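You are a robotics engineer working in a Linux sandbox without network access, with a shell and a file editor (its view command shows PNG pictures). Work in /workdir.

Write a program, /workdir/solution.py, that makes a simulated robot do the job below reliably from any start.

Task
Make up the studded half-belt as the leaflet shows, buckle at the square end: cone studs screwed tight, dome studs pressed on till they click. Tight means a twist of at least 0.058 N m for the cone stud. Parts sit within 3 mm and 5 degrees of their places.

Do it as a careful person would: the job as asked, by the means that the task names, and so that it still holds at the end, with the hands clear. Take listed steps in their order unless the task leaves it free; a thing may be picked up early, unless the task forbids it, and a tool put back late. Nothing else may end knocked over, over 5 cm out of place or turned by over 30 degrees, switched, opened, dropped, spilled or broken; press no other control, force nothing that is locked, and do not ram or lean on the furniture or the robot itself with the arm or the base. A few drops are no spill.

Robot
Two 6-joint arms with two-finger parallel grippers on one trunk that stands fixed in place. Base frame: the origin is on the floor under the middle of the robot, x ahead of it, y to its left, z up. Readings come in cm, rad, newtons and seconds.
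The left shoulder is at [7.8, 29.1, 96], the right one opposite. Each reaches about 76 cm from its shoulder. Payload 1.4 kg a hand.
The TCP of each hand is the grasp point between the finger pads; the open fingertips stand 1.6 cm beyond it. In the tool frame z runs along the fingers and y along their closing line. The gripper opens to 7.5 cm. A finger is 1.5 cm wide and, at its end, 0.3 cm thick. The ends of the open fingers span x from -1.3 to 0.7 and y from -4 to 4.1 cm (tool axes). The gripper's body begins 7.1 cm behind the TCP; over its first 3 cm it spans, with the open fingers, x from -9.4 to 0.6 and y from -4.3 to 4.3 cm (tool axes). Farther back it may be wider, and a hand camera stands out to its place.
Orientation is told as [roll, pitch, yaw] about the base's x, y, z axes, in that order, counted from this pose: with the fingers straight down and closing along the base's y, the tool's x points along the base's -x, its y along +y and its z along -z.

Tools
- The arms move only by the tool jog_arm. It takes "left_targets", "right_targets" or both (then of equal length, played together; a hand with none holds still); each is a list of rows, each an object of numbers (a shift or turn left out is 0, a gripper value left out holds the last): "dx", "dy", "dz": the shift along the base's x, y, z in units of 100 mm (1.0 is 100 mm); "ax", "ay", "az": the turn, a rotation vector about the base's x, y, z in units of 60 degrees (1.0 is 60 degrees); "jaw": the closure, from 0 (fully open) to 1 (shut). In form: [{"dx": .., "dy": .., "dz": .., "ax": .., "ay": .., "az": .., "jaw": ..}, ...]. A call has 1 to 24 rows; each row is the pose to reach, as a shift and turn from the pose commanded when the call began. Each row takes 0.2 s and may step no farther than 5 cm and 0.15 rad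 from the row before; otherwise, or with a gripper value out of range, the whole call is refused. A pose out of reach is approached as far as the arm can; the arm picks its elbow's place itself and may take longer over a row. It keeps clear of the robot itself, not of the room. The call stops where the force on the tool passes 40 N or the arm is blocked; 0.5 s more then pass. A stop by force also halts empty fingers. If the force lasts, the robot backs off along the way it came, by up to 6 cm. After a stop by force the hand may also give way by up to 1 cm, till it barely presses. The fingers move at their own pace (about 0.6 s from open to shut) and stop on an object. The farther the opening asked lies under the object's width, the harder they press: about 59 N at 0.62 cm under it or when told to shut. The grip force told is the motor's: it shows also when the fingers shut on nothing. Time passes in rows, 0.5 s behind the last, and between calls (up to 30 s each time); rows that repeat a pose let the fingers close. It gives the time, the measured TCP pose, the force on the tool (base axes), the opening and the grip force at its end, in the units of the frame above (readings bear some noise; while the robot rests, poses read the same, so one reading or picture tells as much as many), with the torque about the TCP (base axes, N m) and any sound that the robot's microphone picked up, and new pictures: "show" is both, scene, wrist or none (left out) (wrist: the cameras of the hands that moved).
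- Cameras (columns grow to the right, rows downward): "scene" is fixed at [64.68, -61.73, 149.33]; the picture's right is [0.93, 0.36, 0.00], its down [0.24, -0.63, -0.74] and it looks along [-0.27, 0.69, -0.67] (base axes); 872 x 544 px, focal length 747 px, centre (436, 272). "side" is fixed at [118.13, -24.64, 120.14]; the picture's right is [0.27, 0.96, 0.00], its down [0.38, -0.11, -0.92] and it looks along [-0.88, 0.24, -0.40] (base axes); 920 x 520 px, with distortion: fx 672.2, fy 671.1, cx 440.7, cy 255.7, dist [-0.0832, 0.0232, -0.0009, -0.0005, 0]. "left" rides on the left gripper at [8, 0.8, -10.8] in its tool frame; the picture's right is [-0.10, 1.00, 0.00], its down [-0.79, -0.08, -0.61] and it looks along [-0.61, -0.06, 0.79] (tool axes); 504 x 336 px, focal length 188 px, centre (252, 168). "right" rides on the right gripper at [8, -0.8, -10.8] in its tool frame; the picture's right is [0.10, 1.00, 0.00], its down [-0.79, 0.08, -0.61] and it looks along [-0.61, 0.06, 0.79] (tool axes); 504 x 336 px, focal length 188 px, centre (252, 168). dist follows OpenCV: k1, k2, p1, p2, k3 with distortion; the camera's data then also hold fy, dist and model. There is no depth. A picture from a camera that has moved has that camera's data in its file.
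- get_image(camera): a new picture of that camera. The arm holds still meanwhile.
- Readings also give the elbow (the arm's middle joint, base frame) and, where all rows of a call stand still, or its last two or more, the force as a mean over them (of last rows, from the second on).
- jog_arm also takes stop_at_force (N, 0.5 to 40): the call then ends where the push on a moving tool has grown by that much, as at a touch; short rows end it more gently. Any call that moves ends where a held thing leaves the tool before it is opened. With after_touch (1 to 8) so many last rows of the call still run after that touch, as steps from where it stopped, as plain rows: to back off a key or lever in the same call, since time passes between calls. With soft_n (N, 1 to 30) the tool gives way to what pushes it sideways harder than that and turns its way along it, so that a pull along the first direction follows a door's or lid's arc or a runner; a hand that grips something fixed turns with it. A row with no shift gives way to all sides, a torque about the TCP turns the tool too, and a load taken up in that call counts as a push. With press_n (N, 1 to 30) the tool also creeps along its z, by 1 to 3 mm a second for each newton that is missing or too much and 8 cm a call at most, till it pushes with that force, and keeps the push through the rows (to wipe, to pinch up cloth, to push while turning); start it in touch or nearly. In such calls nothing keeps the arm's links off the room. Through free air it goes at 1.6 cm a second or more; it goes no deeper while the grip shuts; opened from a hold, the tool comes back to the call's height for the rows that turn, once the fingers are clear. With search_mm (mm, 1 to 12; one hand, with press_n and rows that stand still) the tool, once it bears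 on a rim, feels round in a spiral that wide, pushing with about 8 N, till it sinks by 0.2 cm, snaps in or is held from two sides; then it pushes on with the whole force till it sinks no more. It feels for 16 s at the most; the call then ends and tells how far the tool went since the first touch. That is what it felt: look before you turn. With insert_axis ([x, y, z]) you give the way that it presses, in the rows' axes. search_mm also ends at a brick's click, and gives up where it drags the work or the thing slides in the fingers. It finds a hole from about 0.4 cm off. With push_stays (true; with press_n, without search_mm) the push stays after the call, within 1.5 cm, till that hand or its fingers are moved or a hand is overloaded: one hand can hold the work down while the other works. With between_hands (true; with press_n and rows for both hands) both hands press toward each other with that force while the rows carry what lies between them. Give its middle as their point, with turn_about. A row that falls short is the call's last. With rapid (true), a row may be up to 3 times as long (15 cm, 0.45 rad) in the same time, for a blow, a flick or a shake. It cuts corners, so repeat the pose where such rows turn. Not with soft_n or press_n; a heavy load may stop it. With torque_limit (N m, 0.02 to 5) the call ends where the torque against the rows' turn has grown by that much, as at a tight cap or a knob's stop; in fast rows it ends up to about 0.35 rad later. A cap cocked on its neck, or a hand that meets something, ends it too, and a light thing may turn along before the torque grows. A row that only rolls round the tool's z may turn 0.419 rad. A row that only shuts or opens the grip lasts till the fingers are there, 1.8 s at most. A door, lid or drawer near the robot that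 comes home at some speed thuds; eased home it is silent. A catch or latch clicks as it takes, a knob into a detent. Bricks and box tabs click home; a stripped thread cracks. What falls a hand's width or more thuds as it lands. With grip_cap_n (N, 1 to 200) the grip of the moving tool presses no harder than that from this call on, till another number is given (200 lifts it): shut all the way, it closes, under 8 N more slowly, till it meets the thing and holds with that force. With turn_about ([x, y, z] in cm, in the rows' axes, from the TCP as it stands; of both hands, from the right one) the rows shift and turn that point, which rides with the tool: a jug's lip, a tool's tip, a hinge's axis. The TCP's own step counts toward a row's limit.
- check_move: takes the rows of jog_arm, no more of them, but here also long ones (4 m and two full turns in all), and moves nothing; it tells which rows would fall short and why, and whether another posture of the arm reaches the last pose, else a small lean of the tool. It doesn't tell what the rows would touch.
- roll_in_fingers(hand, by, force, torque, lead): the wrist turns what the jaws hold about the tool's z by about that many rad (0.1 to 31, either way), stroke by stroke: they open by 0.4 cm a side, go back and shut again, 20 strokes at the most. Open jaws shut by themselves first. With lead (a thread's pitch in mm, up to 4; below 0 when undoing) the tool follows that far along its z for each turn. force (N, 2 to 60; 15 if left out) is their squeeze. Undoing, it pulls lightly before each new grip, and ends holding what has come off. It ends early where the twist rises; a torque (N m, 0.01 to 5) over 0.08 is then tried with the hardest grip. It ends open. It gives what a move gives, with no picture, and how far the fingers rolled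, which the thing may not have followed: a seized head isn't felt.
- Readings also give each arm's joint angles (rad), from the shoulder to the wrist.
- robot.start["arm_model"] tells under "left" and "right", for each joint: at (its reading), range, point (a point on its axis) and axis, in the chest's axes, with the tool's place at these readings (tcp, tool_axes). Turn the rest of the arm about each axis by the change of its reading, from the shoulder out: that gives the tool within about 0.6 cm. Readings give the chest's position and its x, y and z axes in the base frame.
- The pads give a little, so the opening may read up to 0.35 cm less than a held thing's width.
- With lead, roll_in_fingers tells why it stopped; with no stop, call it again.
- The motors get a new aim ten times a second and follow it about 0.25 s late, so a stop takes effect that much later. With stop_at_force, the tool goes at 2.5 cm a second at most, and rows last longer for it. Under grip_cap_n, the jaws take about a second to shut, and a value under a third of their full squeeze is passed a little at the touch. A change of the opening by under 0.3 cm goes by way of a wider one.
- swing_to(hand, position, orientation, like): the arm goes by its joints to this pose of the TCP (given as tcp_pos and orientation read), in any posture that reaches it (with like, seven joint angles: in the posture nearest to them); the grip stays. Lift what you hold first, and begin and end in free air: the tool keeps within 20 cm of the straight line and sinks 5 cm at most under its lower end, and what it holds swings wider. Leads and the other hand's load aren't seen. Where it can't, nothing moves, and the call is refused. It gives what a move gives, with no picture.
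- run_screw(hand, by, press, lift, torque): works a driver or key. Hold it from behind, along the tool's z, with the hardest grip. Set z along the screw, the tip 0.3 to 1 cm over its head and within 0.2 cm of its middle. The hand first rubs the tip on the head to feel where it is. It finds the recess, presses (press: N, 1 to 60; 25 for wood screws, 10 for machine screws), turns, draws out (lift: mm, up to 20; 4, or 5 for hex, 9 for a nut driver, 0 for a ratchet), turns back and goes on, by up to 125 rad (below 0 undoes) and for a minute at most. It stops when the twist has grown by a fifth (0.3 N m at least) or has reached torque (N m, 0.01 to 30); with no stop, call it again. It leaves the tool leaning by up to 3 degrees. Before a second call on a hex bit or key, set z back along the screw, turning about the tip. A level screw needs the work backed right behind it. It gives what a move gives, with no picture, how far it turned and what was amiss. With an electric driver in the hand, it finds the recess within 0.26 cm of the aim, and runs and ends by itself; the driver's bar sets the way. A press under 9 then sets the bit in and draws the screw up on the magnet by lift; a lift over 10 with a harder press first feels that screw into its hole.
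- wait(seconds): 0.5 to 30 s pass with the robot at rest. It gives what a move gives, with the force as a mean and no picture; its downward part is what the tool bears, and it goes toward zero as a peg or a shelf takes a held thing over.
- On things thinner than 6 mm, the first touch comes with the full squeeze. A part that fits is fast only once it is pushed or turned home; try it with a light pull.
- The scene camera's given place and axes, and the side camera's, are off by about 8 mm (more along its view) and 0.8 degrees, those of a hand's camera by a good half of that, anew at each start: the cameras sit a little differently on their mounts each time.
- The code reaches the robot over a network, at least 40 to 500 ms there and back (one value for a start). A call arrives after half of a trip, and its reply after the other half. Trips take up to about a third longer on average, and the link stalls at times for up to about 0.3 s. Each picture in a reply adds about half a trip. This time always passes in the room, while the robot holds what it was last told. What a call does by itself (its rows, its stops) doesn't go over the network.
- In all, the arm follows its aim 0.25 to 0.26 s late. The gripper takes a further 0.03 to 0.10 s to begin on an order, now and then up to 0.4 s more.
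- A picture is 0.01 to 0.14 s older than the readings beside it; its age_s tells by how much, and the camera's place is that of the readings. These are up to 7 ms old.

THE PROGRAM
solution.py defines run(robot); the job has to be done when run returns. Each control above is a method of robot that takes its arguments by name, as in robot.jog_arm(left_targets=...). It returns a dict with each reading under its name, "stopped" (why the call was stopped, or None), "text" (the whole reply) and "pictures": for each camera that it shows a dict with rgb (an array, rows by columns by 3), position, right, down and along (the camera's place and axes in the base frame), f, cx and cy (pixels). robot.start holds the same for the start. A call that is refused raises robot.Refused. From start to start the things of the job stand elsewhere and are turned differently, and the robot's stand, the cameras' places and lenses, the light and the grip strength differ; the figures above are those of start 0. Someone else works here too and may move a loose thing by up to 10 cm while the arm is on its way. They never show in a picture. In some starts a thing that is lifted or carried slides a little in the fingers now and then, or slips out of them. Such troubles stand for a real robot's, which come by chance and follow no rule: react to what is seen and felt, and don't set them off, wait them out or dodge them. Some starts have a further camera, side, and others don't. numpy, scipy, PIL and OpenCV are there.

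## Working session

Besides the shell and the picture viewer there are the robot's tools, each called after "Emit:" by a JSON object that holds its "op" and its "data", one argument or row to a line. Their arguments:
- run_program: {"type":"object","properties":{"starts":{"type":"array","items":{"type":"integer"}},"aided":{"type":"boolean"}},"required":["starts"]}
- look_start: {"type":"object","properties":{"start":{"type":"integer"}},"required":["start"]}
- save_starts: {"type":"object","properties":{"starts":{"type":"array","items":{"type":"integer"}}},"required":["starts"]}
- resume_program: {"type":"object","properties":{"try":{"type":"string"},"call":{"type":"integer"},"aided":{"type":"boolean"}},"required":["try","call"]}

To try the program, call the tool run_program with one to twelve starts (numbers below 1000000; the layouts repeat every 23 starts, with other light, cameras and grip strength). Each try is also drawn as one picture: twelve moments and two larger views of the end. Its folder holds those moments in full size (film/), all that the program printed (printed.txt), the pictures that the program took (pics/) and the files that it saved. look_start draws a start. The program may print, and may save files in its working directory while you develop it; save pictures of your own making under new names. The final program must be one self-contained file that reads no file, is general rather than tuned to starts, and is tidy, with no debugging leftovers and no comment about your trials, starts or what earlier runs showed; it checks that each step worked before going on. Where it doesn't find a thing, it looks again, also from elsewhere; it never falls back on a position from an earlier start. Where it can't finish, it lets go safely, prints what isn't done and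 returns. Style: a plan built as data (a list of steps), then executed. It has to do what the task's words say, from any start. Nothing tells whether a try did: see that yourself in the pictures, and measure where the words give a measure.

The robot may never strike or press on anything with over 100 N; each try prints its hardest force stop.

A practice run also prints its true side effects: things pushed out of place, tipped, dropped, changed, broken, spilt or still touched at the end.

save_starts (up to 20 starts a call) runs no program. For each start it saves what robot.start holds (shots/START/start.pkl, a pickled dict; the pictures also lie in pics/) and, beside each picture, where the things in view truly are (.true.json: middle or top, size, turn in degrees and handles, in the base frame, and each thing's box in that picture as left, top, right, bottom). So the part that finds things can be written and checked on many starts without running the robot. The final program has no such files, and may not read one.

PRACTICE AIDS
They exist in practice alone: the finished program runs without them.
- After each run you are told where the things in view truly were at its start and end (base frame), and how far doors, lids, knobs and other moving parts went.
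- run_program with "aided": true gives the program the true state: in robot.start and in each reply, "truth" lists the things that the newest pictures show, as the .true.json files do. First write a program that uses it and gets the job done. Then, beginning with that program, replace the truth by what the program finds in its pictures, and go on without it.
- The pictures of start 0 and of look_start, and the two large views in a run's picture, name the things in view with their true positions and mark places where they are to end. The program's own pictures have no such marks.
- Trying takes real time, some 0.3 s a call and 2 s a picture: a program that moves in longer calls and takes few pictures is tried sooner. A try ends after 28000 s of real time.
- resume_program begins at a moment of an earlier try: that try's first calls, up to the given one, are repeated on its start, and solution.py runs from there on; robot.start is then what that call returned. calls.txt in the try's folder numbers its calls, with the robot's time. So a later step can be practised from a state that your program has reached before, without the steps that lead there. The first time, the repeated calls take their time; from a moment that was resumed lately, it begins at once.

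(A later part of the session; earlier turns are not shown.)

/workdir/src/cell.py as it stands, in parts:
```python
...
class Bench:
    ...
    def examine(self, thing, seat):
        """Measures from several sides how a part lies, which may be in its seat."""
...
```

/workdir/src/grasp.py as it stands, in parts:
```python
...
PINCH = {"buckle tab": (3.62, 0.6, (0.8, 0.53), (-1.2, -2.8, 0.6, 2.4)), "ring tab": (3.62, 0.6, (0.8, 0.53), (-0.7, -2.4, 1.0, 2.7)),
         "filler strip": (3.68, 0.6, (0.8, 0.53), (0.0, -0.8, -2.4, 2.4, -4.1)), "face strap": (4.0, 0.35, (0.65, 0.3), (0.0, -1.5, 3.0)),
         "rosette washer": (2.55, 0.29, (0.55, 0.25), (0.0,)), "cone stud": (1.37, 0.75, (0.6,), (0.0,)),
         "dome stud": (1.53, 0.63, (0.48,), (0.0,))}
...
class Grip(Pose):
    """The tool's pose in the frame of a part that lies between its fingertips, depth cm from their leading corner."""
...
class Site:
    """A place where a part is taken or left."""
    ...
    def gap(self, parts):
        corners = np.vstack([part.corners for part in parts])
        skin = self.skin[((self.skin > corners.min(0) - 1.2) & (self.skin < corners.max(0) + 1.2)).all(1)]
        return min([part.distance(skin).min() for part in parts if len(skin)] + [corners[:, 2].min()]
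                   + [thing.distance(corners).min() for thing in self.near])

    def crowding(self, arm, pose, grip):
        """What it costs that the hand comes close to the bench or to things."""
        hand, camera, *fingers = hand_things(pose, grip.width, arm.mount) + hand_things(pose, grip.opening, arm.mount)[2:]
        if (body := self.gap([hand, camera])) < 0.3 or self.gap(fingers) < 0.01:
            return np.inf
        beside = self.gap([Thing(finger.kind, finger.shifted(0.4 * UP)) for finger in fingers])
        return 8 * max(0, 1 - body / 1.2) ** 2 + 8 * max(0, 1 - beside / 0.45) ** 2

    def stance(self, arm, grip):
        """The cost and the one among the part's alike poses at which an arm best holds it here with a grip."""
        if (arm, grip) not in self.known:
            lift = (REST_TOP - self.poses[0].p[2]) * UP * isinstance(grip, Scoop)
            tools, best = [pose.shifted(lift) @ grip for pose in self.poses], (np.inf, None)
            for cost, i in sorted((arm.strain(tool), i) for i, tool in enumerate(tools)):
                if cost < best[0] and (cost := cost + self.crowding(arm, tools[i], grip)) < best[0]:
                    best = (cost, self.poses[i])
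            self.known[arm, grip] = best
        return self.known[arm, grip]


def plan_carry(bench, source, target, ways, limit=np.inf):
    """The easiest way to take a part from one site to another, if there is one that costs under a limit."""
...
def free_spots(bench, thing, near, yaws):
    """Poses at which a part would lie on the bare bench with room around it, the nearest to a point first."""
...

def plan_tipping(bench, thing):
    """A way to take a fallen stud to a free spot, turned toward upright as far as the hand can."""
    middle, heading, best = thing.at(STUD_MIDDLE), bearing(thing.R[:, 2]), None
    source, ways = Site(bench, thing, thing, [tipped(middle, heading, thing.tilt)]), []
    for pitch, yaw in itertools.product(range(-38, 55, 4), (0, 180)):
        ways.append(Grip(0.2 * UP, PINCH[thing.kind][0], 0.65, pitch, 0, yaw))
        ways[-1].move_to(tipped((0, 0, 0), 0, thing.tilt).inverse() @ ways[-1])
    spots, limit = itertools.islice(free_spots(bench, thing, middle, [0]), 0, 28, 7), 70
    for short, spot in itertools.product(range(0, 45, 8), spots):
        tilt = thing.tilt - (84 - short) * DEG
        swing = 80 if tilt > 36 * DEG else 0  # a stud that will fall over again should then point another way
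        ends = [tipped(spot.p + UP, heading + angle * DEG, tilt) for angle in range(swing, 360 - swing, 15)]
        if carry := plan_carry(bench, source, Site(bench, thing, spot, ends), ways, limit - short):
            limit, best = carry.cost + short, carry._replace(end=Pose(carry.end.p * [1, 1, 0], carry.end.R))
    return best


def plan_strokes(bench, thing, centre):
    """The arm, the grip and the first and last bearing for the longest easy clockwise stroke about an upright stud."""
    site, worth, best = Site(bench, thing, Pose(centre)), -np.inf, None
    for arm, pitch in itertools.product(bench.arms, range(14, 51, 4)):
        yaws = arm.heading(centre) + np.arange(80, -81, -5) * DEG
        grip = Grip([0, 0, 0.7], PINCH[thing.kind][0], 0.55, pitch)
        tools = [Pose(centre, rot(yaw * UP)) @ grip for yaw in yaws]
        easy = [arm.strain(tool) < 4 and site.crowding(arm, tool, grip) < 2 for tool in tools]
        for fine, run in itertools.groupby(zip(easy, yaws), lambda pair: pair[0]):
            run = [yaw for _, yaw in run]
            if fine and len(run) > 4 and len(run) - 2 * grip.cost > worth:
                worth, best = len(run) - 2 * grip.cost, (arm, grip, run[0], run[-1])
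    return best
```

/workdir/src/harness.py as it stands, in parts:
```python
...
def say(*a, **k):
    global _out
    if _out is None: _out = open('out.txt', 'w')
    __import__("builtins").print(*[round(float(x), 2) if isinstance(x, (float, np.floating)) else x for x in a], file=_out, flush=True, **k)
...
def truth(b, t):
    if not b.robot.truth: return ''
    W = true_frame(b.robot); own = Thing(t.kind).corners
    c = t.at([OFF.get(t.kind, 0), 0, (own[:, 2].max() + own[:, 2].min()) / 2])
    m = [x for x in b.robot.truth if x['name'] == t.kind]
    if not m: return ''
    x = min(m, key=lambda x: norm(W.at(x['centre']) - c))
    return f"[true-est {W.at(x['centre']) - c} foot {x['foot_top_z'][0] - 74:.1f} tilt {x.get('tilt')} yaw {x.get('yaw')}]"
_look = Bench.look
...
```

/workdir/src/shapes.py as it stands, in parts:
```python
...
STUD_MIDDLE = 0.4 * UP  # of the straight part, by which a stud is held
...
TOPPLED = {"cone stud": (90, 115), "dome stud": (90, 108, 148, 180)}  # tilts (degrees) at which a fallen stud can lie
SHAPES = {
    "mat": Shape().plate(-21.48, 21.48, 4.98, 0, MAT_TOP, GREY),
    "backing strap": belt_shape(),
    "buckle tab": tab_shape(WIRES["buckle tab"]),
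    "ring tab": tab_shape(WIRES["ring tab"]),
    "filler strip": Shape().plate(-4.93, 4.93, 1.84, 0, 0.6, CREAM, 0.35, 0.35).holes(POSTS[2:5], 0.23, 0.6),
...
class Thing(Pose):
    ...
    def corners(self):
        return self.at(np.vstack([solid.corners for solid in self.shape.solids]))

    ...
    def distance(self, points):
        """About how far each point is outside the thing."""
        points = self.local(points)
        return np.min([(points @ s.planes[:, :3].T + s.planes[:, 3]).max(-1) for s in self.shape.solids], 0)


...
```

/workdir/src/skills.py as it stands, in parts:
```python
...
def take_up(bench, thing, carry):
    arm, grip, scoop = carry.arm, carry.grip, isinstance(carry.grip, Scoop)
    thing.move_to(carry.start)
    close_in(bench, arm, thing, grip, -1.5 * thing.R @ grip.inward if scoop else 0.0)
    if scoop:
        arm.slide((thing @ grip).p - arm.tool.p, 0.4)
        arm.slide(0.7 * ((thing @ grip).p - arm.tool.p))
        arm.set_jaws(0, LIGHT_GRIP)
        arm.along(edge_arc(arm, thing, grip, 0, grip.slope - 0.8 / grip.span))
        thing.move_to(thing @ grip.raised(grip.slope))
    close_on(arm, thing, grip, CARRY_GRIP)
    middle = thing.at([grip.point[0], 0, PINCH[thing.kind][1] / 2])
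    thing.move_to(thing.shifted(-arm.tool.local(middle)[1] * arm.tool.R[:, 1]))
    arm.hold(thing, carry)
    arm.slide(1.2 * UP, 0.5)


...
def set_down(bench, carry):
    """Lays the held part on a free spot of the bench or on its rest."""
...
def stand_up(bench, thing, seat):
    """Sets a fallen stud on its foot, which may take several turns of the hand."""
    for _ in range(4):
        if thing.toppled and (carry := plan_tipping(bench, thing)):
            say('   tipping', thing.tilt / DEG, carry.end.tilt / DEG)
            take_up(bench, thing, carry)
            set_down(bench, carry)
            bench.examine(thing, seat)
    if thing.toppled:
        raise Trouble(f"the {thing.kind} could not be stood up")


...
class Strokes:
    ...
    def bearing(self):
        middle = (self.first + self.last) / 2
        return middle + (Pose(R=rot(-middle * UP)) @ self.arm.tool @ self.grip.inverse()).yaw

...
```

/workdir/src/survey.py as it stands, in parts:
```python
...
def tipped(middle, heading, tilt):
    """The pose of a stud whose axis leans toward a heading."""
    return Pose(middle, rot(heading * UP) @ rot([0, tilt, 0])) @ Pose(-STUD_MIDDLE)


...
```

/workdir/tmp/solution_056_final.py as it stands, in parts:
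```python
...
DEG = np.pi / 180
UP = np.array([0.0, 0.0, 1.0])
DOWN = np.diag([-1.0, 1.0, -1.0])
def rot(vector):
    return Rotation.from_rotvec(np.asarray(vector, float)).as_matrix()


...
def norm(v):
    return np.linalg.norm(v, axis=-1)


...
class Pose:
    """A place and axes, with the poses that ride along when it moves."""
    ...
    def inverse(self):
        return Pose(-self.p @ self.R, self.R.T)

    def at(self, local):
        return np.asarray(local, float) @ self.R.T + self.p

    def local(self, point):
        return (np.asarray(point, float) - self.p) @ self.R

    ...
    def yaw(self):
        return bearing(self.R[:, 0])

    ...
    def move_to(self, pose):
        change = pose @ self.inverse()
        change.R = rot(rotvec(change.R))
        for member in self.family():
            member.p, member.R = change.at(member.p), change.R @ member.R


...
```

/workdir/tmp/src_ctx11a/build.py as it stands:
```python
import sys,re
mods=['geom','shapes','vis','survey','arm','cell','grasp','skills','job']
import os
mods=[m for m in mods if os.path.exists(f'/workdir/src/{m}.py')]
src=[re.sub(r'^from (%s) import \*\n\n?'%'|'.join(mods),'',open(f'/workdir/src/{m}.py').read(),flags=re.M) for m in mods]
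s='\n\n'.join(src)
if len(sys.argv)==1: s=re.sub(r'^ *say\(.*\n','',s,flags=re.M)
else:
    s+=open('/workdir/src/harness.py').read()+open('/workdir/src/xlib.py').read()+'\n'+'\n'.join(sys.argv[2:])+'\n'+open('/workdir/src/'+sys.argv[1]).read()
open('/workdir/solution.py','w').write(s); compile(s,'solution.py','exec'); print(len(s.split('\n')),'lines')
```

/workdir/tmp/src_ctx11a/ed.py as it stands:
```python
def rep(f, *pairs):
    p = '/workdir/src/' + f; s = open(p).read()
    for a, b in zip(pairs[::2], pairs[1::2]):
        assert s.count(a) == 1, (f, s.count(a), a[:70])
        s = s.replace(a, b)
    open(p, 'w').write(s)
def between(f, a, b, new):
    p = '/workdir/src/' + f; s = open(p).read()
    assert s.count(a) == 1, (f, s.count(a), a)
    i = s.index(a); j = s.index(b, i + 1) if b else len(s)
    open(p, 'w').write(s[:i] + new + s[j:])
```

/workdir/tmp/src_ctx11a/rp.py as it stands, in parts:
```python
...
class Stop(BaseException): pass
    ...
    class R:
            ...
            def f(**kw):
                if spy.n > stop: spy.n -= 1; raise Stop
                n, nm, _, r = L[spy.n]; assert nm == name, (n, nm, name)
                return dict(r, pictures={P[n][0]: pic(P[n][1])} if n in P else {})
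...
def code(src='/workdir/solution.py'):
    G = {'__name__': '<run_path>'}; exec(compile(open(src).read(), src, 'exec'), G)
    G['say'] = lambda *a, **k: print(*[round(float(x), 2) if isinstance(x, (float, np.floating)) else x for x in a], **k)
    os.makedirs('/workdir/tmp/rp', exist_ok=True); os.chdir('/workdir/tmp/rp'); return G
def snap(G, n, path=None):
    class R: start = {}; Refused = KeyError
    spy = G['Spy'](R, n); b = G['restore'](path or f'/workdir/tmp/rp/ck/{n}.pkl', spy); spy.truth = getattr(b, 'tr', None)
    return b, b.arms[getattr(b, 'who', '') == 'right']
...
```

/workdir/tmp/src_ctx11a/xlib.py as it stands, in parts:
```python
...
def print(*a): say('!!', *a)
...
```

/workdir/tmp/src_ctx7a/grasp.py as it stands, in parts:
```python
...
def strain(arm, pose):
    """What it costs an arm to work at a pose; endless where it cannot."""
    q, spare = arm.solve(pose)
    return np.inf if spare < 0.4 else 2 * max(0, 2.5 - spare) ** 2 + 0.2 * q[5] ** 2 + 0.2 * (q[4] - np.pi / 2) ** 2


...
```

Emit:
{"op": "run_program", "data": {
  "starts": [311,312,313,314,315,316],
  "aided": true
}}

```text
start 311: the program ran to its end; ended at 430 s after 108 calls; force stops 0; side effects: none; picture: runs/060_start311/film.png
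truly, at the start (base frame, cm): buckle tab middle [40.4, 16.0, 75.5], turned -96.0 degrees; ring tab middle [39.8, -22.5, 75.5], turned 81.0 degrees; filler strip middle [62.7, -12.8, 75.5], turned -101.0 degrees; face strap middle [61.6, 13.0, 75.4], turned -90.0 degrees; rosette washer middle [43.2, -0.7, 75.3], turned -90.0 degrees; rosette washer middle [43.2, -6.3, 75.3], turned -90.0 degrees; cone stud middle [34.8, 2.0, 75.0], turned -144.0 degrees; cone stud middle [38.3, -10.7, 75.0], turned -121.0 degrees; cone stud middle [35.1, -3.1, 75.0], turned 25.0 degrees; cone stud middle [32.8, -17.2, 75.0], turned -2.0 degrees; dome stud middle [39.5, 5.3, 74.6], turned 173.0 degrees; dome stud middle [38.5, -2.0, 74.6], turned -106.0 degrees; dome stud middle [39.4, -5.7, 74.6], turned -100.0 degrees; strap rest middle [40.4, 15.8, 74.6], turned -96.0 degrees; strap rest middle [39.8, -22.4, 74.6], turned -99.0 degrees; washer rest middle [43.2, -3.5, 74.6], turned -90.0 degrees
truly, at the end (base frame, cm): buckle tab middle [40.4, 16.0, 75.5], turned -96.0 degrees; ring tab middle [39.8, -22.5, 75.5], turned 81.0 degrees; filler strip middle [62.7, -12.8, 75.5], turned -101.0 degrees; face strap middle [61.6, 13.0, 75.4], turned -90.0 degrees; rosette washer middle [43.2, -0.7, 75.3], turned -90.0 degrees; rosette washer middle [43.2, -6.3, 75.3], turned -90.0 degrees; cone stud middle [41.9, 3.0, 74.5], turned -110.0 degrees; cone stud middle [32.7, -8.2, 75.0], turned -106.0 degrees; cone stud middle [51.5, -10.5, 77.2], turned 23.0 degrees; cone stud middle [32.8, -17.2, 75.0], turned -2.0 degrees; dome stud middle [39.5, 5.3, 74.6], turned 173.0 degrees; dome stud middle [38.5, -2.0, 74.6], turned -106.0 degrees; dome stud middle [39.4, -5.7, 74.6],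 turned -100.0 degrees; brown box right lid wing middle [39.2, 46.8, 74.1], turned to 0.0 degrees (shut 90.0, open 0.0); brown box right back ear middle [38.2, 55.9, 74.1], turned to 0.0 degrees (shut 90.0, open 0.0); strap rest middle [39.8, -22.4, 74.6], turned -99.0 degrees
truly, parts that move: brown box right lid wing turns from 90 (shut) to 0 (open) degrees: 0 at the start, 0 to 0 on the way, 0 at the end; brown box right back ear turns from 90 (shut) to 0 (open) degrees: 0 at the start, 0 to 0 on the way, 0 at the end

start 312: the program ran to its end; ended at 474 s after 75 calls; force stops 0; side effects: none; picture: runs/060_start312/film.png
truly, at the start (base frame, cm): buckle tab middle [32.6, 5.3, 75.5], turned -58.0 degrees; ring tab middle [54.9, -22.0, 75.5], turned 140.0 degrees; filler strip middle [74.1, -7.3, 75.5], turned -28.0 degrees; face strap middle [56.2, 12.4, 75.4], turned -51.0 degrees; rosette washer middle [45.5, -6.9, 75.3], turned -37.0 degrees; rosette washer middle [49.9, -10.3, 75.3], turned -37.0 degrees; cone stud middle [25.4, 1.5, 75.0], turned 84.0 degrees; cone stud middle [35.2, -6.1, 75.0], turned 11.0 degrees; cone stud middle [37.7, -12.8, 75.0], turned -90.0 degrees; cone stud middle [51.5, -27.6, 75.0], turned -18.0 degrees; dome stud middle [39.7, -5.5, 74.6], turned -16.0 degrees; dome stud middle [41.4, -10.9, 74.6], turned -20.0 degrees; dome stud middle [49.2, -15.7, 74.6], turned -56.0 degrees; strap rest middle [32.7, 5.2, 74.6], turned -58.0 degrees; brown box lid flap middle [21.8, 27.0, 74.1], turned to 0.0 degrees (shut 90.0, open 0.0); brown box right lid wing middle [8.8, 25.4, 74.1], turned to 0.0 degrees (shut 90.0, open 0.0)
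truly, at the end (base frame, cm): buckle tab middle [32.6, 5.3, 75.5], turned -58.0 degrees; ring tab middle [54.9, -22.0, 75.5], turned 140.0 degrees; filler strip middle [74.1, -7.3, 75.5], turned -28.0 degrees; face strap middle [56.2, 12.4, 75.4], turned -51.0 degrees; rosette washer middle [45.6, -6.8, 75.3], turned -37.0 degrees; rosette washer middle [49.9, -10.3, 75.3], turned -37.0 degrees; cone stud middle [25.4, 1.5, 75.0], turned 84.0 degrees; cone stud middle [35.2, -6.1, 75.0], turned 11.0 degrees; cone stud middle [57.3, -15.0, 74.5], turned 96.0 degrees; cone stud middle [51.5, -27.6, 75.0], turned -18.0 degrees; dome stud middle [39.7, -5.5, 74.6], turned -16.0 degrees; dome stud middle [41.4, -10.9, 74.6], turned -20.0 degrees; dome stud middle [49.2, -15.7, 74.6], turned -56.0 degrees; brown box left lid wing middle [23.4, 40.0, 74.1], turned to 0.0 degrees (shut 90.0, open 0.0); brown box left back ear middle [17.6, 47.2, 74.1], turned to 0.0 degrees (shut 90.0, open 0.0); brown box lid middle [15.9, 32.9, 74.1], turned to 0.0 degrees (shut 90.0, open 0.0)
truly, parts that move: brown box lid flap turns from 90 (shut) to 0 (open) degrees: 0 at the start, 0 to 0 on the way, 0 at the end; brown box right lid wing turns from 90 (shut) to 0 (open) degrees: 0 at the start, 0 to 0 on the way, 0 at the end; brown box left lid wing turns from 90 (shut) to 0 (open) degrees: 0 at the start, 0 to 0 on the way, 0 at the end; brown box left back ear turns from 90 (shut) to 0 (open) degrees: 0 at the start, 0 to 0 on the way, 0 at the end; brown box lid turns from 90 (shut) to 0 (open) degrees: 0 at the start, 0 to 0 on the way, 0 at the end

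start 313: the program ran to its end; ended at 1184 s after 345 calls; force stops 0; side effects: none; picture: runs/060_start313/film.png
truly, at the start (base frame, cm): buckle tab middle [28.8, 8.4, 75.5], turned -40.0 degrees; ring tab middle [57.6, -20.8, 75.5], turned 129.0 degrees; filler strip middle [70.0, -1.8, 75.5], turned -45.0 degrees; face strap middle [55.5, 13.2, 75.4], turned -44.0 degrees; rosette washer middle [37.5, -0.9, 75.3], turned -26.0 degrees; rosette washer middle [42.5, -3.3, 75.3], turned -26.0 degrees; cone stud middle [31.9, -3.3, 75.0], turned 108.0 degrees; cone stud middle [46.1, -10.0, 75.0], turned 0.0 degrees; cone stud middle [44.3, -18.8, 75.0], turned -16.0 degrees; cone stud middle [52.4, -29.1, 75.0], turned 115.0 degrees; dome stud middle [35.4, -6.0, 74.6], turned 61.0 degrees; dome stud middle [38.5, -9.6, 74.6], turned 84.0 degrees; dome stud middle [49.3, -12.4, 74.6], turned -150.0 degrees; strap rest middle [29.0, 8.3, 74.6], turned -40.0 degrees; washer rest middle [40.0, -2.1, 74.6], turned -26.0 degrees; brown box lid flap middle [21.8, 27.0, 74.1], turned to 0.0 degrees (shut 90.0, open 0.0)
truly, at the end (base frame, cm): buckle tab middle [28.8, 8.4, 75.5], turned -40.0 degrees; ring tab middle [57.6, -20.8, 75.5], turned 129.0 degrees; filler strip middle [70.0, -1.8, 75.5], turned -45.0 degrees; face strap middle [55.5, 13.2, 75.4], turned -44.0 degrees; rosette washer middle [37.5, -0.7, 75.3], turned -24.0 degrees; rosette washer middle [42.5, -3.3, 75.3], turned -26.0 degrees; cone stud middle [47.9, 3.6, 77.2], turned 83.0 degrees; cone stud middle [53.4, -6.8, 74.9], turned -119.0 degrees; cone stud middle [57.8, -6.3, 77.2], turned 5.0 degrees; cone stud middle [52.4, -29.1, 75.0], turned 115.0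 degrees; dome stud middle [37.7, -2.8, 74.8], turned -112.0 degrees; dome stud middle [52.8, -1.3, 76.4], turned -158.0 degrees; dome stud middle [55.2, -3.7, 76.4], turned 37.0 degrees; brown box left lid wing middle [23.4, 40.0, 74.1], turned to 0.0 degrees (shut 90.0, open 0.0); brown box left back ear middle [17.6, 47.2, 74.1], turned to 0.0 degrees (shut 90.0, open 0.0); brown box lid middle [15.9, 32.9, 74.1], turned to 0.0 degrees (shut 90.0, open 0.0)
truly, parts that move: brown box lid flap turns from 90 (shut) to 0 (open) degrees: 0 at the start, 0 to 0 on the way, 0 at the end; brown box left lid wing turns from 90 (shut) to 0 (open) degrees: 0 at the start, 0 to 0 on the way, 0 at the end; brown box left back ear turns from 90 (shut) to 0 (open) degrees: 0 at the start, 0 to 0 on the way, 0 at the end; brown box lid turns from 90 (shut) to 0 (open) degrees: 0 at the start, 0 to 0 on the way, 0 at the end

start 314: the program ran to its end; ended at 1090 s after 375 calls; force stops 0; side effects: none; picture: runs/060_start314/film.png
truly, at the start (base frame, cm): buckle tab middle [27.7, 13.8, 75.5], turned -78.0 degrees; ring tab middle [55.4, -15.8, 75.5], turned 135.0 degrees; filler strip middle [71.9, 3.6, 75.5], turned -37.0 degrees; face strap middle [50.8, 24.1, 75.4], turned -45.0 degrees; rosette washer middle [46.5, 0.4, 75.3], turned -49.0 degrees; rosette washer middle [50.2, -3.9, 75.3], turned -49.0 degrees; cone stud middle [35.9, 1.0, 75.0], turned 110.0 degrees; cone stud middle [39.1, -4.0, 75.0], turned -50.0 degrees; cone stud middle [45.8, -8.7, 75.0], turned -92.0 degrees; cone stud middle [60.6, -13.2, 75.0], turned 35.0 degrees; dome stud middle [39.9, 4.2, 74.6], turned -36.0 degrees; dome stud middle [42.8, -5.6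, 74.6], turned -76.0 degrees; dome stud middle [50.0, -9.6, 74.6], turned 141.0 degrees; strap rest middle [27.7, 13.7, 74.6], turned -78.0 degrees; brown box lid flap middle [21.8, 34.1, 74.1], turned to 0.0 degrees (shut 90.0, open 0.0); washer rest middle [48.3, -1.8, 74.6], turned -49.0 degrees
truly, at the end (base frame, cm): buckle tab middle [27.7, 13.8, 75.5], turned -78.0 degrees; ring tab middle [55.4, -15.8, 75.5], turned 135.0 degrees; filler strip middle [71.9, 3.6, 75.5], turned -37.0 degrees; face strap middle [50.8, 24.1, 75.4], turned -45.0 degrees; rosette washer middle [46.9, 0.0, 75.3], turned -49.0 degrees; rosette washer middle [50.8, -4.4, 75.3], turned -50.0 degrees; cone stud middle [35.9, 1.0, 75.0], turned 110.0 degrees; cone stud middle [39.3, -4.6, 75.0], turned -51.0 degrees; cone stud middle [58.3, 0.0, 77.2], turned -107.0 degrees; cone stud middle [48.4, 9.8, 77.2], turned 39.0 degrees; dome stud middle [53.3, 4.9, 76.4], turned 26.0 degrees; dome stud middle [50.9, 7.3, 76.4], turned -103.0 degrees; dome stud middle [55.8, 2.5, 76.4], turned 158.0 degrees; brown box left lid wing middle [23.4, 47.1, 74.1], turned to 0.0 degrees (shut 90.0, open 0.0); brown box lid flap middle [21.8, 34.1, 74.1], turned to 0.0 degrees (shut 90.0, open 0.0); brown box lid middle [15.9, 40.0, 74.1], turned to 0.0 degrees (shut 90.0, open 0.0)
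truly, parts that move: brown box lid flap turns from 90 (shut) to 0 (open) degrees: 0 at the start, 0 to 0 on the way, 0 at the end; brown box left lid wing turns from 90 (shut) to 0 (open) degrees: 0 at the start, 0 to 0 on the way, 0 at the end; brown box lid turns from 90 (shut) to 0 (open) degrees: 0 at the start, 0 to 0 on the way, 0 at the end

start 315: the program ran to its end; ended at 620 s after 170 calls; force stops 0; side effects: none; picture: runs/060_start315/film.png
truly, at the start (base frame, cm): buckle tab middle [30.7, 10.9, 75.5], turned -86.0 degrees; ring tab middle [34.0, -25.2, 75.5], turned 96.0 degrees; filler strip middle [58.4, -26.9, 75.5], turned -103.0 degrees; face strap middle [58.3, -1.3, 75.4], turned -95.0 degrees; rosette washer middle [38.2, -5.8, 75.3], turned -91.0 degrees; rosette washer middle [38.1, -11.4, 75.3], turned -91.0 degrees; cone stud middle [32.1, -11.9, 75.0], turned 12.0 degrees; cone stud middle [27.4, -7.4, 75.0], turned -65.0 degrees; cone stud middle [36.2, -16.1, 75.0], turned -28.0 degrees; cone stud middle [28.4, -13.2, 75.0], turned -127.0 degrees; dome stud middle [33.9, -0.8, 74.6], turned 140.0 degrees; dome stud middle [37.4, 5.4, 74.6], turned -89.0 degrees; dome stud middle [32.0, -6.2, 74.6], turned -118.0 degrees; strap rest middle [30.8, 10.8, 74.6], turned -86.0 degrees; strap rest middle [34.0, -25.1, 74.6], turned -84.0 degrees; washer rest middle [38.1, -8.6, 74.6], turned -91.0 degrees
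truly, at the end (base frame, cm): buckle tab middle [30.7, 10.9, 75.5], turned -86.0 degrees; ring tab middle [34.0, -25.2, 75.5], turned 96.0 degrees; filler strip middle [58.4, -26.9, 75.5], turned -103.0 degrees; face strap middle [58.3, -1.3, 75.4], turned -95.0 degrees; rosette washer middle [37.8, -5.6, 75.3], turned -90.0 degrees; rosette washer middle [37.7, -11.6, 75.3], turned -90.0 degrees; cone stud middle [31.2, -17.0, 75.0], turned 10.0 degrees; cone stud middle [46.6, -1.5, 77.2], turned -51.0 degrees; cone stud middle [46.5, -15.5, 77.2], turned -39.0 degrees; cone stud middle [28.4, -13.2, 75.0], turned -127.0 degrees; dome stud middle [33.9, -0.8, 74.6], turned 140.0 degrees; dome stud middle [37.4, 5.4, 74.6], turned -89.0 degrees; dome stud middle [39.8, -10.8, 74.7], turned 37.0 degrees; brown box right lid wing middle [34.2, 41.8, 74.1], turned to 0.0 degrees (shut 90.0, open 0.0); brown box right back ear middle [33.2, 50.9, 74.1], turned to 0.0 degrees (shut 90.0, open 0.0); brown box lid middle [44.5, 42.0, 74.1], turned to 0.0 degrees (shut 90.0, open 0.0)
truly, parts that move: brown box right lid wing turns from 90 (shut) to 0 (open) degrees: 0 at the start, 0 to 0 on the way, 0 at the end; brown box right back ear turns from 90 (shut) to 0 (open) degrees: 0 at the start, 0 to 0 on the way, 0 at the end; brown box lid turns from 90 (shut) to 0 (open) degrees: 0 at the start, 0 to 0 on the way, 0 at the end

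start 316: the program ran to its end; ended at 684 s after 219 calls; force stops 0; side effects: none; picture: runs/060_start316/film.png
truly, at the start (base frame, cm): buckle tab middle [35.1, 1.3, 75.5], turned -37.0 degrees; ring tab middle [62.6, -24.8, 75.5], turned 145.0 degrees; filler strip middle [76.0, -7.0, 75.5], turned -18.0 degrees; face strap middle [61.5, 7.6, 75.4], turned -32.0 degrees; rosette washer middle [52.0, -12.4, 75.3], turned -48.0 degrees; rosette washer middle [55.7, -16.6, 75.3], turned -48.0 degrees; cone stud middle [46.4, -10.1, 75.0], turned 103.0 degrees; cone stud middle [43.6, -12.5, 75.0], turned -67.0 degrees; cone stud middle [53.3, -28.2, 75.0], turned -17.0 degrees; cone stud middle [42.4, -17.8, 75.0], turned -62.0 degrees; dome stud middle [42.4, -4.3, 74.6], turned -139.0 degrees; dome stud middle [42.1, -8.7, 74.6], turned -47.0 degrees; dome stud middle [48.6, -19.3, 74.6], turned -109.0 degrees; strap rest middle [35.3, 1.2, 74.6], turned -37.0 degrees; brown box lid flap middle [25.3, 23.5, 74.1], turned to 0.0 degrees (shut 90.0, open 0.0); brown box right lid wing middle [12.3, 21.9, 74.1], turned to 0.0 degrees (shut 90.0, open 0.0)
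truly, at the end (base frame, cm): buckle tab middle [35.1, 1.3, 75.5], turned -37.0 degrees; ring tab middle [62.6, -24.8, 75.5], turned 145.0 degrees; filler strip middle [76.0, -7.0, 75.5], turned -18.0 degrees; face strap middle [61.5, 7.6, 75.4], turned -32.0 degrees; rosette washer middle [51.8, -12.6, 75.3], turned -48.0 degrees; rosette washer middle [55.5, -17.1, 75.3], turned -50.0 degrees; cone stud middle [58.9, -16.8, 74.5], turned 137.0 degrees; cone stud middle [61.6, -9.7, 77.2], turned -85.0 degrees; cone stud middle [53.3, -28.2, 75.0], turned -17.0 degrees; cone stud middle [51.8, 0.3, 77.2], turned -63.0 degrees; dome stud middle [42.4, -4.3, 74.6], turned -139.0 degrees; dome stud middle [42.1, -8.7, 74.6], turned -47.0 degrees; dome stud middle [55.3, -13.9, 74.8], turned 95.0 degrees; brown box left lid wing middle [26.9, 36.5, 74.1], turned to 0.0 degrees (shut 90.0, open 0.0); brown box left back ear middle [21.1, 43.6, 74.1], turned to 0.0 degrees (shut 90.0, open 0.0); box leaflet middle [32.8, 61.1, 87.3], turned -45.0 degrees
truly, parts that move: brown box lid flap turns from 90 (shut) to 0 (open) degrees: 0 at the start, 0 to 0 on the way, 0 at the end; brown box right lid wing turns from 90 (shut) to 0 (open) degrees: 0 at the start, 0 to 0 on the way, 0 at the end; brown box left lid wing turns from 90 (shut) to 0 (open) degrees: 0 at the start, 0 to 0 on the way, 0 at the end; brown box left back ear turns from 90 (shut) to 0 (open) degrees: 0 at the start, 0 to 0 on the way, 0 at the end
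```

```bash
cd /workdir/runs; for d in 060_*; do echo $d; grep -h "DROPPED\|!!\|Error\|tipping\|examined" $d/out.txt | grep -v "let go" | sed -e 's/np.float64//g' -e 's/\[true-est//' -e 's/yaw.*//' -e 's/Trouble: the//' | tr -s ' ' | cut -c1-110 | awk '/could not be stood/{n++; if(n>2){next}} {if(!(n>2 && /examined/))print}'; done
```

```text
060_start311
!! cone stud is not where it should be
 examined [(0.82)] [ -0.48 -16.34 0. ] 0.0 [ 0.06 -0.1 -0. ] foot 0.0 tilt 0 
DROPPED cone stud [-6.3 -8.19 0.88] [-0.24 -1.54 -3.11] foot -0.7 tilt 115 
 examined [(0.5)] [-6.43 -8.63 1. ] 115.53 [ 0.11 -0.12 -0.07] foot -0.7 tilt 115 
!! cone stud could not be stood up
 examined [(0.55)] [-6.45 -8.6 0.92] 113.63 [ 0.1 -0.13 -0.02] foot -0.7 tilt 115 
!! cone stud could not be stood up
 examined [(0.6)] [-6.43 -8.59 0.93] 114.01 [ 0.09 -0.15 -0.02] foot -0.7 tilt 115 
!! Not done: cone stud, dome stud, dome stud, dome stud
060_start312
DROPPED cone stud [ 0.9 -11.69 0.66] [-1.71 -0.52 -2.51] foot -0.7 tilt 115 
 examined [(0.62)] [ -0.01 -11.88 0.95] 113.64 [-0.06 -0.05 -0.05] foot -0.7 tilt 115 
 tipping 113.64 45.64
 examined [(0.66)] [12.18 -7.32 0.94] 114.77 [-0. -0.08 -0.02] foot -0.7 tilt 115 
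!! cone stud could not be stood up
 examined [(0.58)] [12.18 -7.31 0.95] 114.36 [-0. -0.1 -0.04] foot -0.7 tilt 115 
!! cone stud could not be stood up
 examined [(0.62)] [12.18 -7.3 0.94] 114.65 [-0.05 -0.08 -0.02] foot -0.7 tilt 115 
!! Not done: cone stud, cone stud, dome stud, dome stud, dome stud
060_start313
DROPPED cone stud [ 5.27 -3.31 1.21] [-1.27 -0.24 -3.23] foot -0.3 tilt 115 
 examined [(0.89)] [ 11.14 -17.59 0.05] 0.0 [-0.09 0.1 -0.05] foot 0.0 tilt 0 
DROPPED cone stud [-11.55 -11.28 0.53] [-0.71 -6.53 -2.62] foot -0.3 tilt 90 
 examined [(0.6)] [-12.95 -18.04 0.66] 89.35 [-0.05 0.1 0.03] foot -0.3 tilt 90 
 tipping 89.35 21.35
 examined [(0.81)] [-12.05 -15.67 -0. ] 0.0 [-0.09 0.02 0. ] foot 0.0 tilt 0 
DROPPED dome stud [ 4.67 -7.22 0.53] [ 1.89 -3.96 -2.52] foot -0.4 tilt 108 
 examined [(0.89)] [ 6.6 -11.35 0.9 ] 106.09 [-0.08 0.01 -0.04] foot -0.4 tilt 108 
 tipping 106.09 54.09
 examined [(0.86)] [ 3.3 -13.62 1.13] 147.64 [-0.09 0.05 0.08] foot -0.4 tilt 148 
 tipping 147.64 63.64
 examined [(0.94)] [ 2.87 -12.89 1.18] 179.03 [-0.09 -0.01 0.02] foot 0.0 tilt 180 
 tipping 179.03 119.03
 examined [(0.0)] [ 2.98 -6.87 0.94] 108.0 [-2.62 -0.24 -0.05] foot -0.4 tilt 108 
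!! dome stud is not where it should be
 examined [(0.77)] [-0.51 -7.3 0.89] 107.6 [-0.08 -0. -0.01] foot -0.4 tilt 108 
 tipping 107.6 23.6
 examined [(0.98)] [ 2.27 -14.13 0.03] 0.0 [-0.13 0.04 -0.03] foot 0.0 tilt 0 
DROPPED dome stud [ -4.31 -15.58 0.05] [-2.92 0.21 -1.91] foot -0.4 tilt 108 
 examined [(0.67)] [ -7.27 -15.09 0.91] 107.5 [-0.12 0.04 -0.03] foot -0.4 tilt 108 
 tipping 107.5 23.5
 examined [(1.0)] [ -5.76 -16. -0.08] 0.0 [-0.08 -0. 0.08] foot 0.0 tilt 0 
DROPPED dome stud [ -7.49 -11.12 0.51] [-2.76 -0.93 -2.09] foot -0.2 tilt 90 
 examined [(0.12)] [ -9.14 -12.5 0.82] 90.85 [-0.25 0.32 -0.01] foot -0.2 tilt 90 
!! dome stud could not be stood up
 examined [(0.72)] [-10.42 -12.09 0.76] 87.48 [-0.02 0.02 0.02] foot -0.2 tilt 90 
!! dome stud could not be stood up
 examined [(0.63)] [-10.37 -12.09 0.77] 89.37 [-0.05 0. 0.02] foot -0.2 tilt 90 
!! Trouble: no hand can take the dome stud to its place
!! Trouble: no hand can take the dome stud to its place
!! Not done: dome stud
060_start314
DROPPED cone stud [10.88 -2.67 1.16] [-0.13 -6.65 -2.61] foot -0.3 tilt 90 
 examined [(0.38)] [11.67 -9.28 0.65] 88.92 [-0.06 0. 0.03] foot -0.3 tilt 90 
 tipping 88.92 4.92
 examined [(0.0)] [ -5.89 -15.98 -0.01] 0.0 [ 2.85 -0.71 0.01] foot 0.0 tilt 0 
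!! cone stud is not where it should be
 examined [(0.76)] [ 5.01 -15.3 -0.02] 0.0 [0.01 0.02 0.02] foot 0.0 tilt 0 
 examined [(0.9)] [ -5.44 -10.13 -0.01] 0.0 [-0. -0.06 0.01] foot 0.0 tilt 0 
DROPPED cone stud [-6.46 -3.53 1.13] [-1.5 -3.97 -3.45] foot -0.3 tilt 90 
 examined [(0.68)] [-6.79 -7.78 0.64] 89.8 [-0.08 -0.06 0.05] foot -0.3 tilt 90 
 tipping 89.8 5.8
 examined [(0.86)] [-18. -8.07 -0.02] 0.0 [-0.1 -0.06 0.02] foot 0.0 tilt 0 
DROPPED dome stud [ 7.18 -9.34 0.48] [ 0.88 -1.22 -2.31] foot 0.0 tilt 180 
 examined [(0.66)] [ 7.78 -10.23 1.22] 178.12 [-0.08 0.02 -0.02] foot 0.0 tilt 180 
!! dome stud could not be stood up
 examined [(0.75)] [ 7.78 -10.19 1.17] 177.81 [-0.08 -0.02 0.04] foot 0.0 tilt 180 
!! dome stud could not be stood up
 examined [(0.64)] [ 7.77 -10.23 1.24] 178.46 [-0.07 0.03 -0.03] foot 0.0 tilt 180 
 tipping 178.31 102.31
 tipping 107.73 23.73
DROPPED dome stud [-2.52 -3.15 1.2 ] [-2.69 -0.88 -2.64] foot 0.4 tilt 0 
DROPPED dome stud [ -0.36 -12.75 0.34] [ 2.06 -2.08 -1.61] foot -0.2 tilt 90 
 tipping 87.89 3.89
!! The half-belt is made up.
060_start315
DROPPED cone stud [ 7.64 -9.33 0.15] [-0.36 -1.64 -2.35] foot -0.7 tilt 115 
 examined [(0.67)] [ 7.65 -10.13 0.97] 114.05 [ 0.24 -0.07 -0.06] foot -0.7 tilt 115 
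 tipping 114.05 30.05
 examined [(0.84)] [ 7.56 -13.43 0.01] 0.0 [ 0.18 -0.07 -0.01] foot 0.0 tilt 0 
!! cone stud is not where it should be
 examined [(0.91)] [ -1.06 -19.06 -0.03] 0.0 [ 0.21 -0.05 0.03] foot 0.0 tilt 0 
DROPPED dome stud [ 1.04 -6.09 1. ] [ 1.78 -0.71 -2.58] foot -0.4 tilt 148 
 examined [(0.71)] [ 2.48 -6.47 1.15] 149.51 [0.21 0.03 0.07] foot -0.4 tilt 148 
!! dome stud could not be stood up
 examined [(0.79)] [ 2.53 -6.49 1.17] 148.2 [0.23 0.02 0.04] foot -0.4 tilt 148 
!! dome stud could not be stood up
 examined [(0.77)] [ 2.53 -6.5 1.17] 148.16 [0.21 0.04 0.04] foot -0.4 tilt 148 
!! Not done: dome stud, dome stud, dome stud
060_start316
DROPPED cone stud [ 4.78 -2.29 1.37] [ 3.7 -4.73 -3.2 ] foot -0.3 tilt 90 
 examined [(0.85)] [ -3.77 -14.54 0.06] 0.0 [ 0.17 0.06 -0.06] foot 0.0 tilt 0 
 examined [(0.33)] [-24.56 -9.88 1.2 ] 0.0 [23.86 -9.2 -1.2 ] foot 0.0 tilt 0 
!! cone stud is not where it should be
 examined [(0.94)] [ -0.88 -19.18 0.04] 0.0 [ 0.18 0.1 -0.04] foot 0.0 tilt 0 
DROPPED cone stud [-4.27 -8.54 0.96] [-0.64 -1.56 -2.85] foot -0.3 tilt 90 
 examined [(0.0)] [-4.72 -9.77 0.37] 0.0 [ 8.34 -2.73 -0.67] foot -0.3 tilt 90 
!! cone stud is not where it should be
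 examined [(0.69)] [ 2.7 -11.85 0.67] 90.31 [0.22 0.06 0.04] foot -0.3 tilt 90 
 tipping 90.31 6.31
 examined [(0.85)] [ -4.1 -13.94 0.01] 0.0 [ 0.22 0.02 -0.01] foot 0.0 tilt 0 
DROPPED dome stud [ 3.91 -7. 0.97] [ 1.99 -0.54 -2.86] foot -0.3 tilt 90 
 examined [(0.85)] [ 5.96 -6.77 0.73] 90.21 [0.24 0.03 0.07] foot -0.3 tilt 90 
!! dome stud could not be stood up
 examined [(0.82)] [ 5.7 -7.11 0.31] 0.0 [ 0.11 -0.09 -0.12] foot -0.3 tilt 90 
!! dome stud would not go over its posts
 examined [(0.84)] [ 5.9 -6.73 0.75] 90.78 [ 0.17 -0.02 0.06] foot -0.2 tilt 90 
!! dome stud could not be stood up
 examined [(0.91)] [ 5.89 -6.75 0.74] 90.16 [ 0.18 -0. 0.06] foot -0.2 tilt 90 
!! Not done: dome stud, dome stud, dome stud
```

```bash
cd /workdir/src; export OPENBLAS_NUM_THREADS=1; python - <<'E'
from ed import *
between('grasp.py', 'def plan_tipping(bench', 'def plan_strokes(', '''def fallen_grip(kind, tilt, pitch, yaw):
    """A grip on a stud that lies at a tilt: across its axis or, as a makeshift, along it."""
    ends = tipped((0, 0, 0), 0, tilt).at(SHAPES[kind].solids[0].corners)[:, 0]
    along = Grip([(ends.min() + ends.max()) / 2, 0, 0.2], np.ptp(ends), 0.65, pitch, 0, yaw, 25)
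    grip = along if yaw % 180 else Grip(0.2 * UP, PINCH[kind][0], 0.65, pitch, 0, yaw)
    grip.move_to(tipped((0, 0, 0), 0, tilt).inverse() @ grip)
    return grip


def plan_tipping(bench, thing):
    """A way to set a fallen stud upright on a free spot, or else to lay it where the hand has room to do that."""
    kind, middle, limit, best = thing.kind, thing.at(STUD_MIDDLE), 100, None
    source = Site(bench, thing, thing, [tipped(middle, bearing(thing.R[:, 2]) + angle * DEG, thing.tilt)
                                        for angle in range(0, 360, 15 if thing.tilt > 170 * DEG else 360)])
    ways = [fallen_grip(kind, thing.tilt, pitch, yaw) for yaw in (0, 180, 90, 270) for pitch in range(-38, 51, 4)]
    aims = [(tilt / 4, tilt) for tilt in (6, 14, 23, 31)] + [(25 + abs(tilt - 110) / 4, tilt) for tilt in TOPPLED[kind]]
    spots = itertools.islice(free_spots(bench, thing, middle, [0]), 0, 35, 7)
    for (cost, tilt), spot in itertools.product(sorted(aims), spots):
        site = Site(bench, thing, spot, [tipped(spot.p + UP, angle * DEG, tilt * DEG) for angle in range(0, 360, 15)])
        if cost < limit and tilt in TOPPLED[kind]:
            onward = fallen_grip(kind, tilt * DEG, 46, 0)
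            site.poses = [pose for pose in site.poses if any(site.is_easy(arm, pose @ onward, onward) for arm in bench.arms)]
        if carry := site.poses and plan_carry(bench, source, site, ways, limit - cost):
            limit, best = carry.cost + cost, carry._replace(end=Pose(carry.end.p * [1, 1, 0], carry.end.R))
    return best


''')
rep('grasp.py', '''    def stance(self, arm, grip):''', '''    def is_easy(self, arm, pose, grip):
        return arm.strain(pose) < 4 and self.crowding(arm, pose, grip) < 2

    def stance(self, arm, grip):''', '''        tools = [Pose(centre, rot(yaw * UP)) @ grip for yaw in yaws]
        easy = [arm.strain(tool) < 4 and site.crowding(arm, tool, grip) < 2 for tool in tools]
''', '''        easy = [site.is_easy(arm, Pose(centre, rot(yaw * UP)) @ grip, grip) for yaw in yaws]
''')
rep('skills.py', '''        if thing.toppled and (carry := plan_tipping(bench, thing)):
            say('   tipping', thing.tilt / DEG, carry.end.tilt / DEG)
            take_up(bench, thing, carry)
            set_down(bench, carry)
            bench.examine(thing, seat)
''', '''        if not (carry := thing.toppled and plan_tipping(bench, thing)):
            break
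        say('   tipping', thing.tilt / DEG, carry.end.tilt / DEG)
        take_up(bench, thing, carry)
        set_down(bench, carry)
        bench.examine(thing, seat)
''')
E
python build.py xw.py; cat > t23.py <<'E'
from rp import *
import time,sys
G=code(); globals().update({k:G[k] for k in 'Thing Pose plan_tipping tipped DEG bearing norm UP Rotation DOWN'.split()})
def pr(R): y,r,p=Rotation.from_matrix(R@DOWN).as_euler('ZXY')/DEG; return f'y{y:.0f}/p{-p:.0f}/r{r:.0f}'
for a in sys.argv[1:]:
    d=f'/workdir/runs/{a}'; seen=[]
    for ck in sorted(int(f[:-4]) for f in os.listdir(d+'/ck')):
        b,_=snap(G,ck,f'{d}/ck/{ck}.pkl')
        for t in b.things:
            if t.toppled and all(norm(t.p-p)>1 for p in seen):
                seen.append(t.p); t0=time.time(); c=plan_tipping(b,t)
                print(a,ck,t.kind,round(t.tilt/DEG),t.p,round(bearing(t.R[:,2])/DEG),[(o.kind,round(float(o.distance(t.corners).min()),2)) for o in b.things if o is not t and o.distance(t.corners).min()<1],c and (round(c.cost),c.arm.name,c.end.p,round(c.end.tilt/DEG),pr((c.start@c.grip).R),pr((c.end@c.grip).R)),f'{time.time()-t0:.0f}s')
E
python t23.py 060_start311 060_start312 060_start313 & python t23.py 060_start314 060_start315 060_start316; wait
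```

```text
2073 lines
060_start311 73 cone stud 116 [-6.43 -8.62  1.  ] -102 [('washer rest', 0.74)] (25, 'right', array([ -5.74, -15.74,   0.  ]), 115, 'y168/p14/r0', 'y135/p14/r1') 45s
060_start312 46 cone stud 115 [12.17 -7.32  0.94] 61 [('mat', 0.67)] (0, 'right', array([  3.91, -14.35,   0.  ]), 115, 'y61/p22/r0', 'y75/p22/r0') 10s
060_start313 302 dome stud 91 [ -9.58 -12.11   0.82] 145 [('rosette washer', 0.04), ('washer rest', -0.02)] None 4s
060_start314 186 dome stud 178 [  7.78 -10.22   1.22] 68 [('washer rest', 0.28)] (2, 'right', array([ -2.37, -13.9 ,   0.  ]), 108, 'y143/p34/r-0', 'y165/p-36/r0') 139s
060_start315 134 dome stud 150 [ 2.49 -6.47  1.15] -121 [('mat', 0.78), ('rosette washer', 0.19), ('washer rest', 0.16)] None 6s
060_start316 150 dome stud 90 [ 5.96 -6.76  0.73] -130 [('rosette washer', 0.65), ('washer rest', 0.06)] None 7s
```

```bash
cd /workdir/src; export OPENBLAS_NUM_THREADS=1; python - <<'E'
from ed import *
between('grasp.py', 'def fallen_grip(', 'def plan_tipping(', '''def fallen_grip(kind, tilt, pitch, yaw):
    """A grip on a stud that lies at a tilt: squarely across its axis or, as a makeshift, at another yaw."""
    lying = tipped((0, 0, 0), 0, tilt)
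    if yaw % 180:
        low, high = (pick(lying.at(SHAPES[kind].solids[0].corners) @ rot(yaw * DEG * UP), 0) for pick in (np.min, np.max))
        grip = Grip(rot(yaw * DEG * UP) @ [*(low + high)[:2] / 2, 0.2], high[1] - low[1], 0.65, pitch, 0, yaw, 25)
    else:
        grip = Grip(0.2 * UP, PINCH[kind][0], 0.65, pitch, 0, yaw)
    grip.move_to(lying.inverse() @ grip)
    grip.point = lying.local(grip.point)
    return grip


''')
rep('grasp.py', "for yaw in (0, 180, 90, 270) for pitch in range(-38, 51, 4)]\n", "for yaw in range(0, 360, 20) for pitch in range(-38, 51, 4)]\n    ways.sort(key=lambda grip: grip.cost)\n",
'''for part in parts])
        skin = self.skin[''', '''for part in parts])
        if (height := corners[:, 2].min()) < 0:
            return height
        skin = self.skin[''', '''if len(skin)] + [corners[:, 2].min()]
''', '''if len(skin)] + [height]
''', "        if cost < limit and tilt in TOPPLED[kind]:", "        if tilt in TOPPLED[kind]:",
'''sorted(aims), spots):
''', '''sorted(aims), spots):
        if cost > limit - 3:
            break
''')
rep('skills.py', "    middle = thing.at([grip.point[0], 0, PINCH[thing.kind][1] / 2])", "    middle = thing.at(grip.point if thing.toppled else [grip.point[0], 0, PINCH[thing.kind][1] / 2])")
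E
python build.py xw.py; python t23.py 060_start311 060_start312 060_start313 & python t23.py 060_start314 060_start315 060_start316; wait
```

```text
2082 lines
060_start311 73 cone stud 116 [-6.43 -8.62  1.  ] -102 [('washer rest', 0.74)] (31, 'left', array([ -0.1 , -15.82,   0.  ]), 31, 'y58/p50/r0', 'y118/p-34/r-20') 250s
060_start312 46 cone stud 115 [12.17 -7.32  0.94] 61 [('mat', 0.67)] (0, 'right', array([11.82, -8.31,  0.  ]), 115, 'y61/p22/r0', 'y60/p22/r0') 62s
060_start313 302 dome stud 91 [ -9.58 -12.11   0.82] 145 [('rosette washer', 0.04), ('washer rest', -0.02)] None 5s
Still running in the background as job /tmp/bash_jobs.1000/cd1a065c87fb (pid 14594).
```

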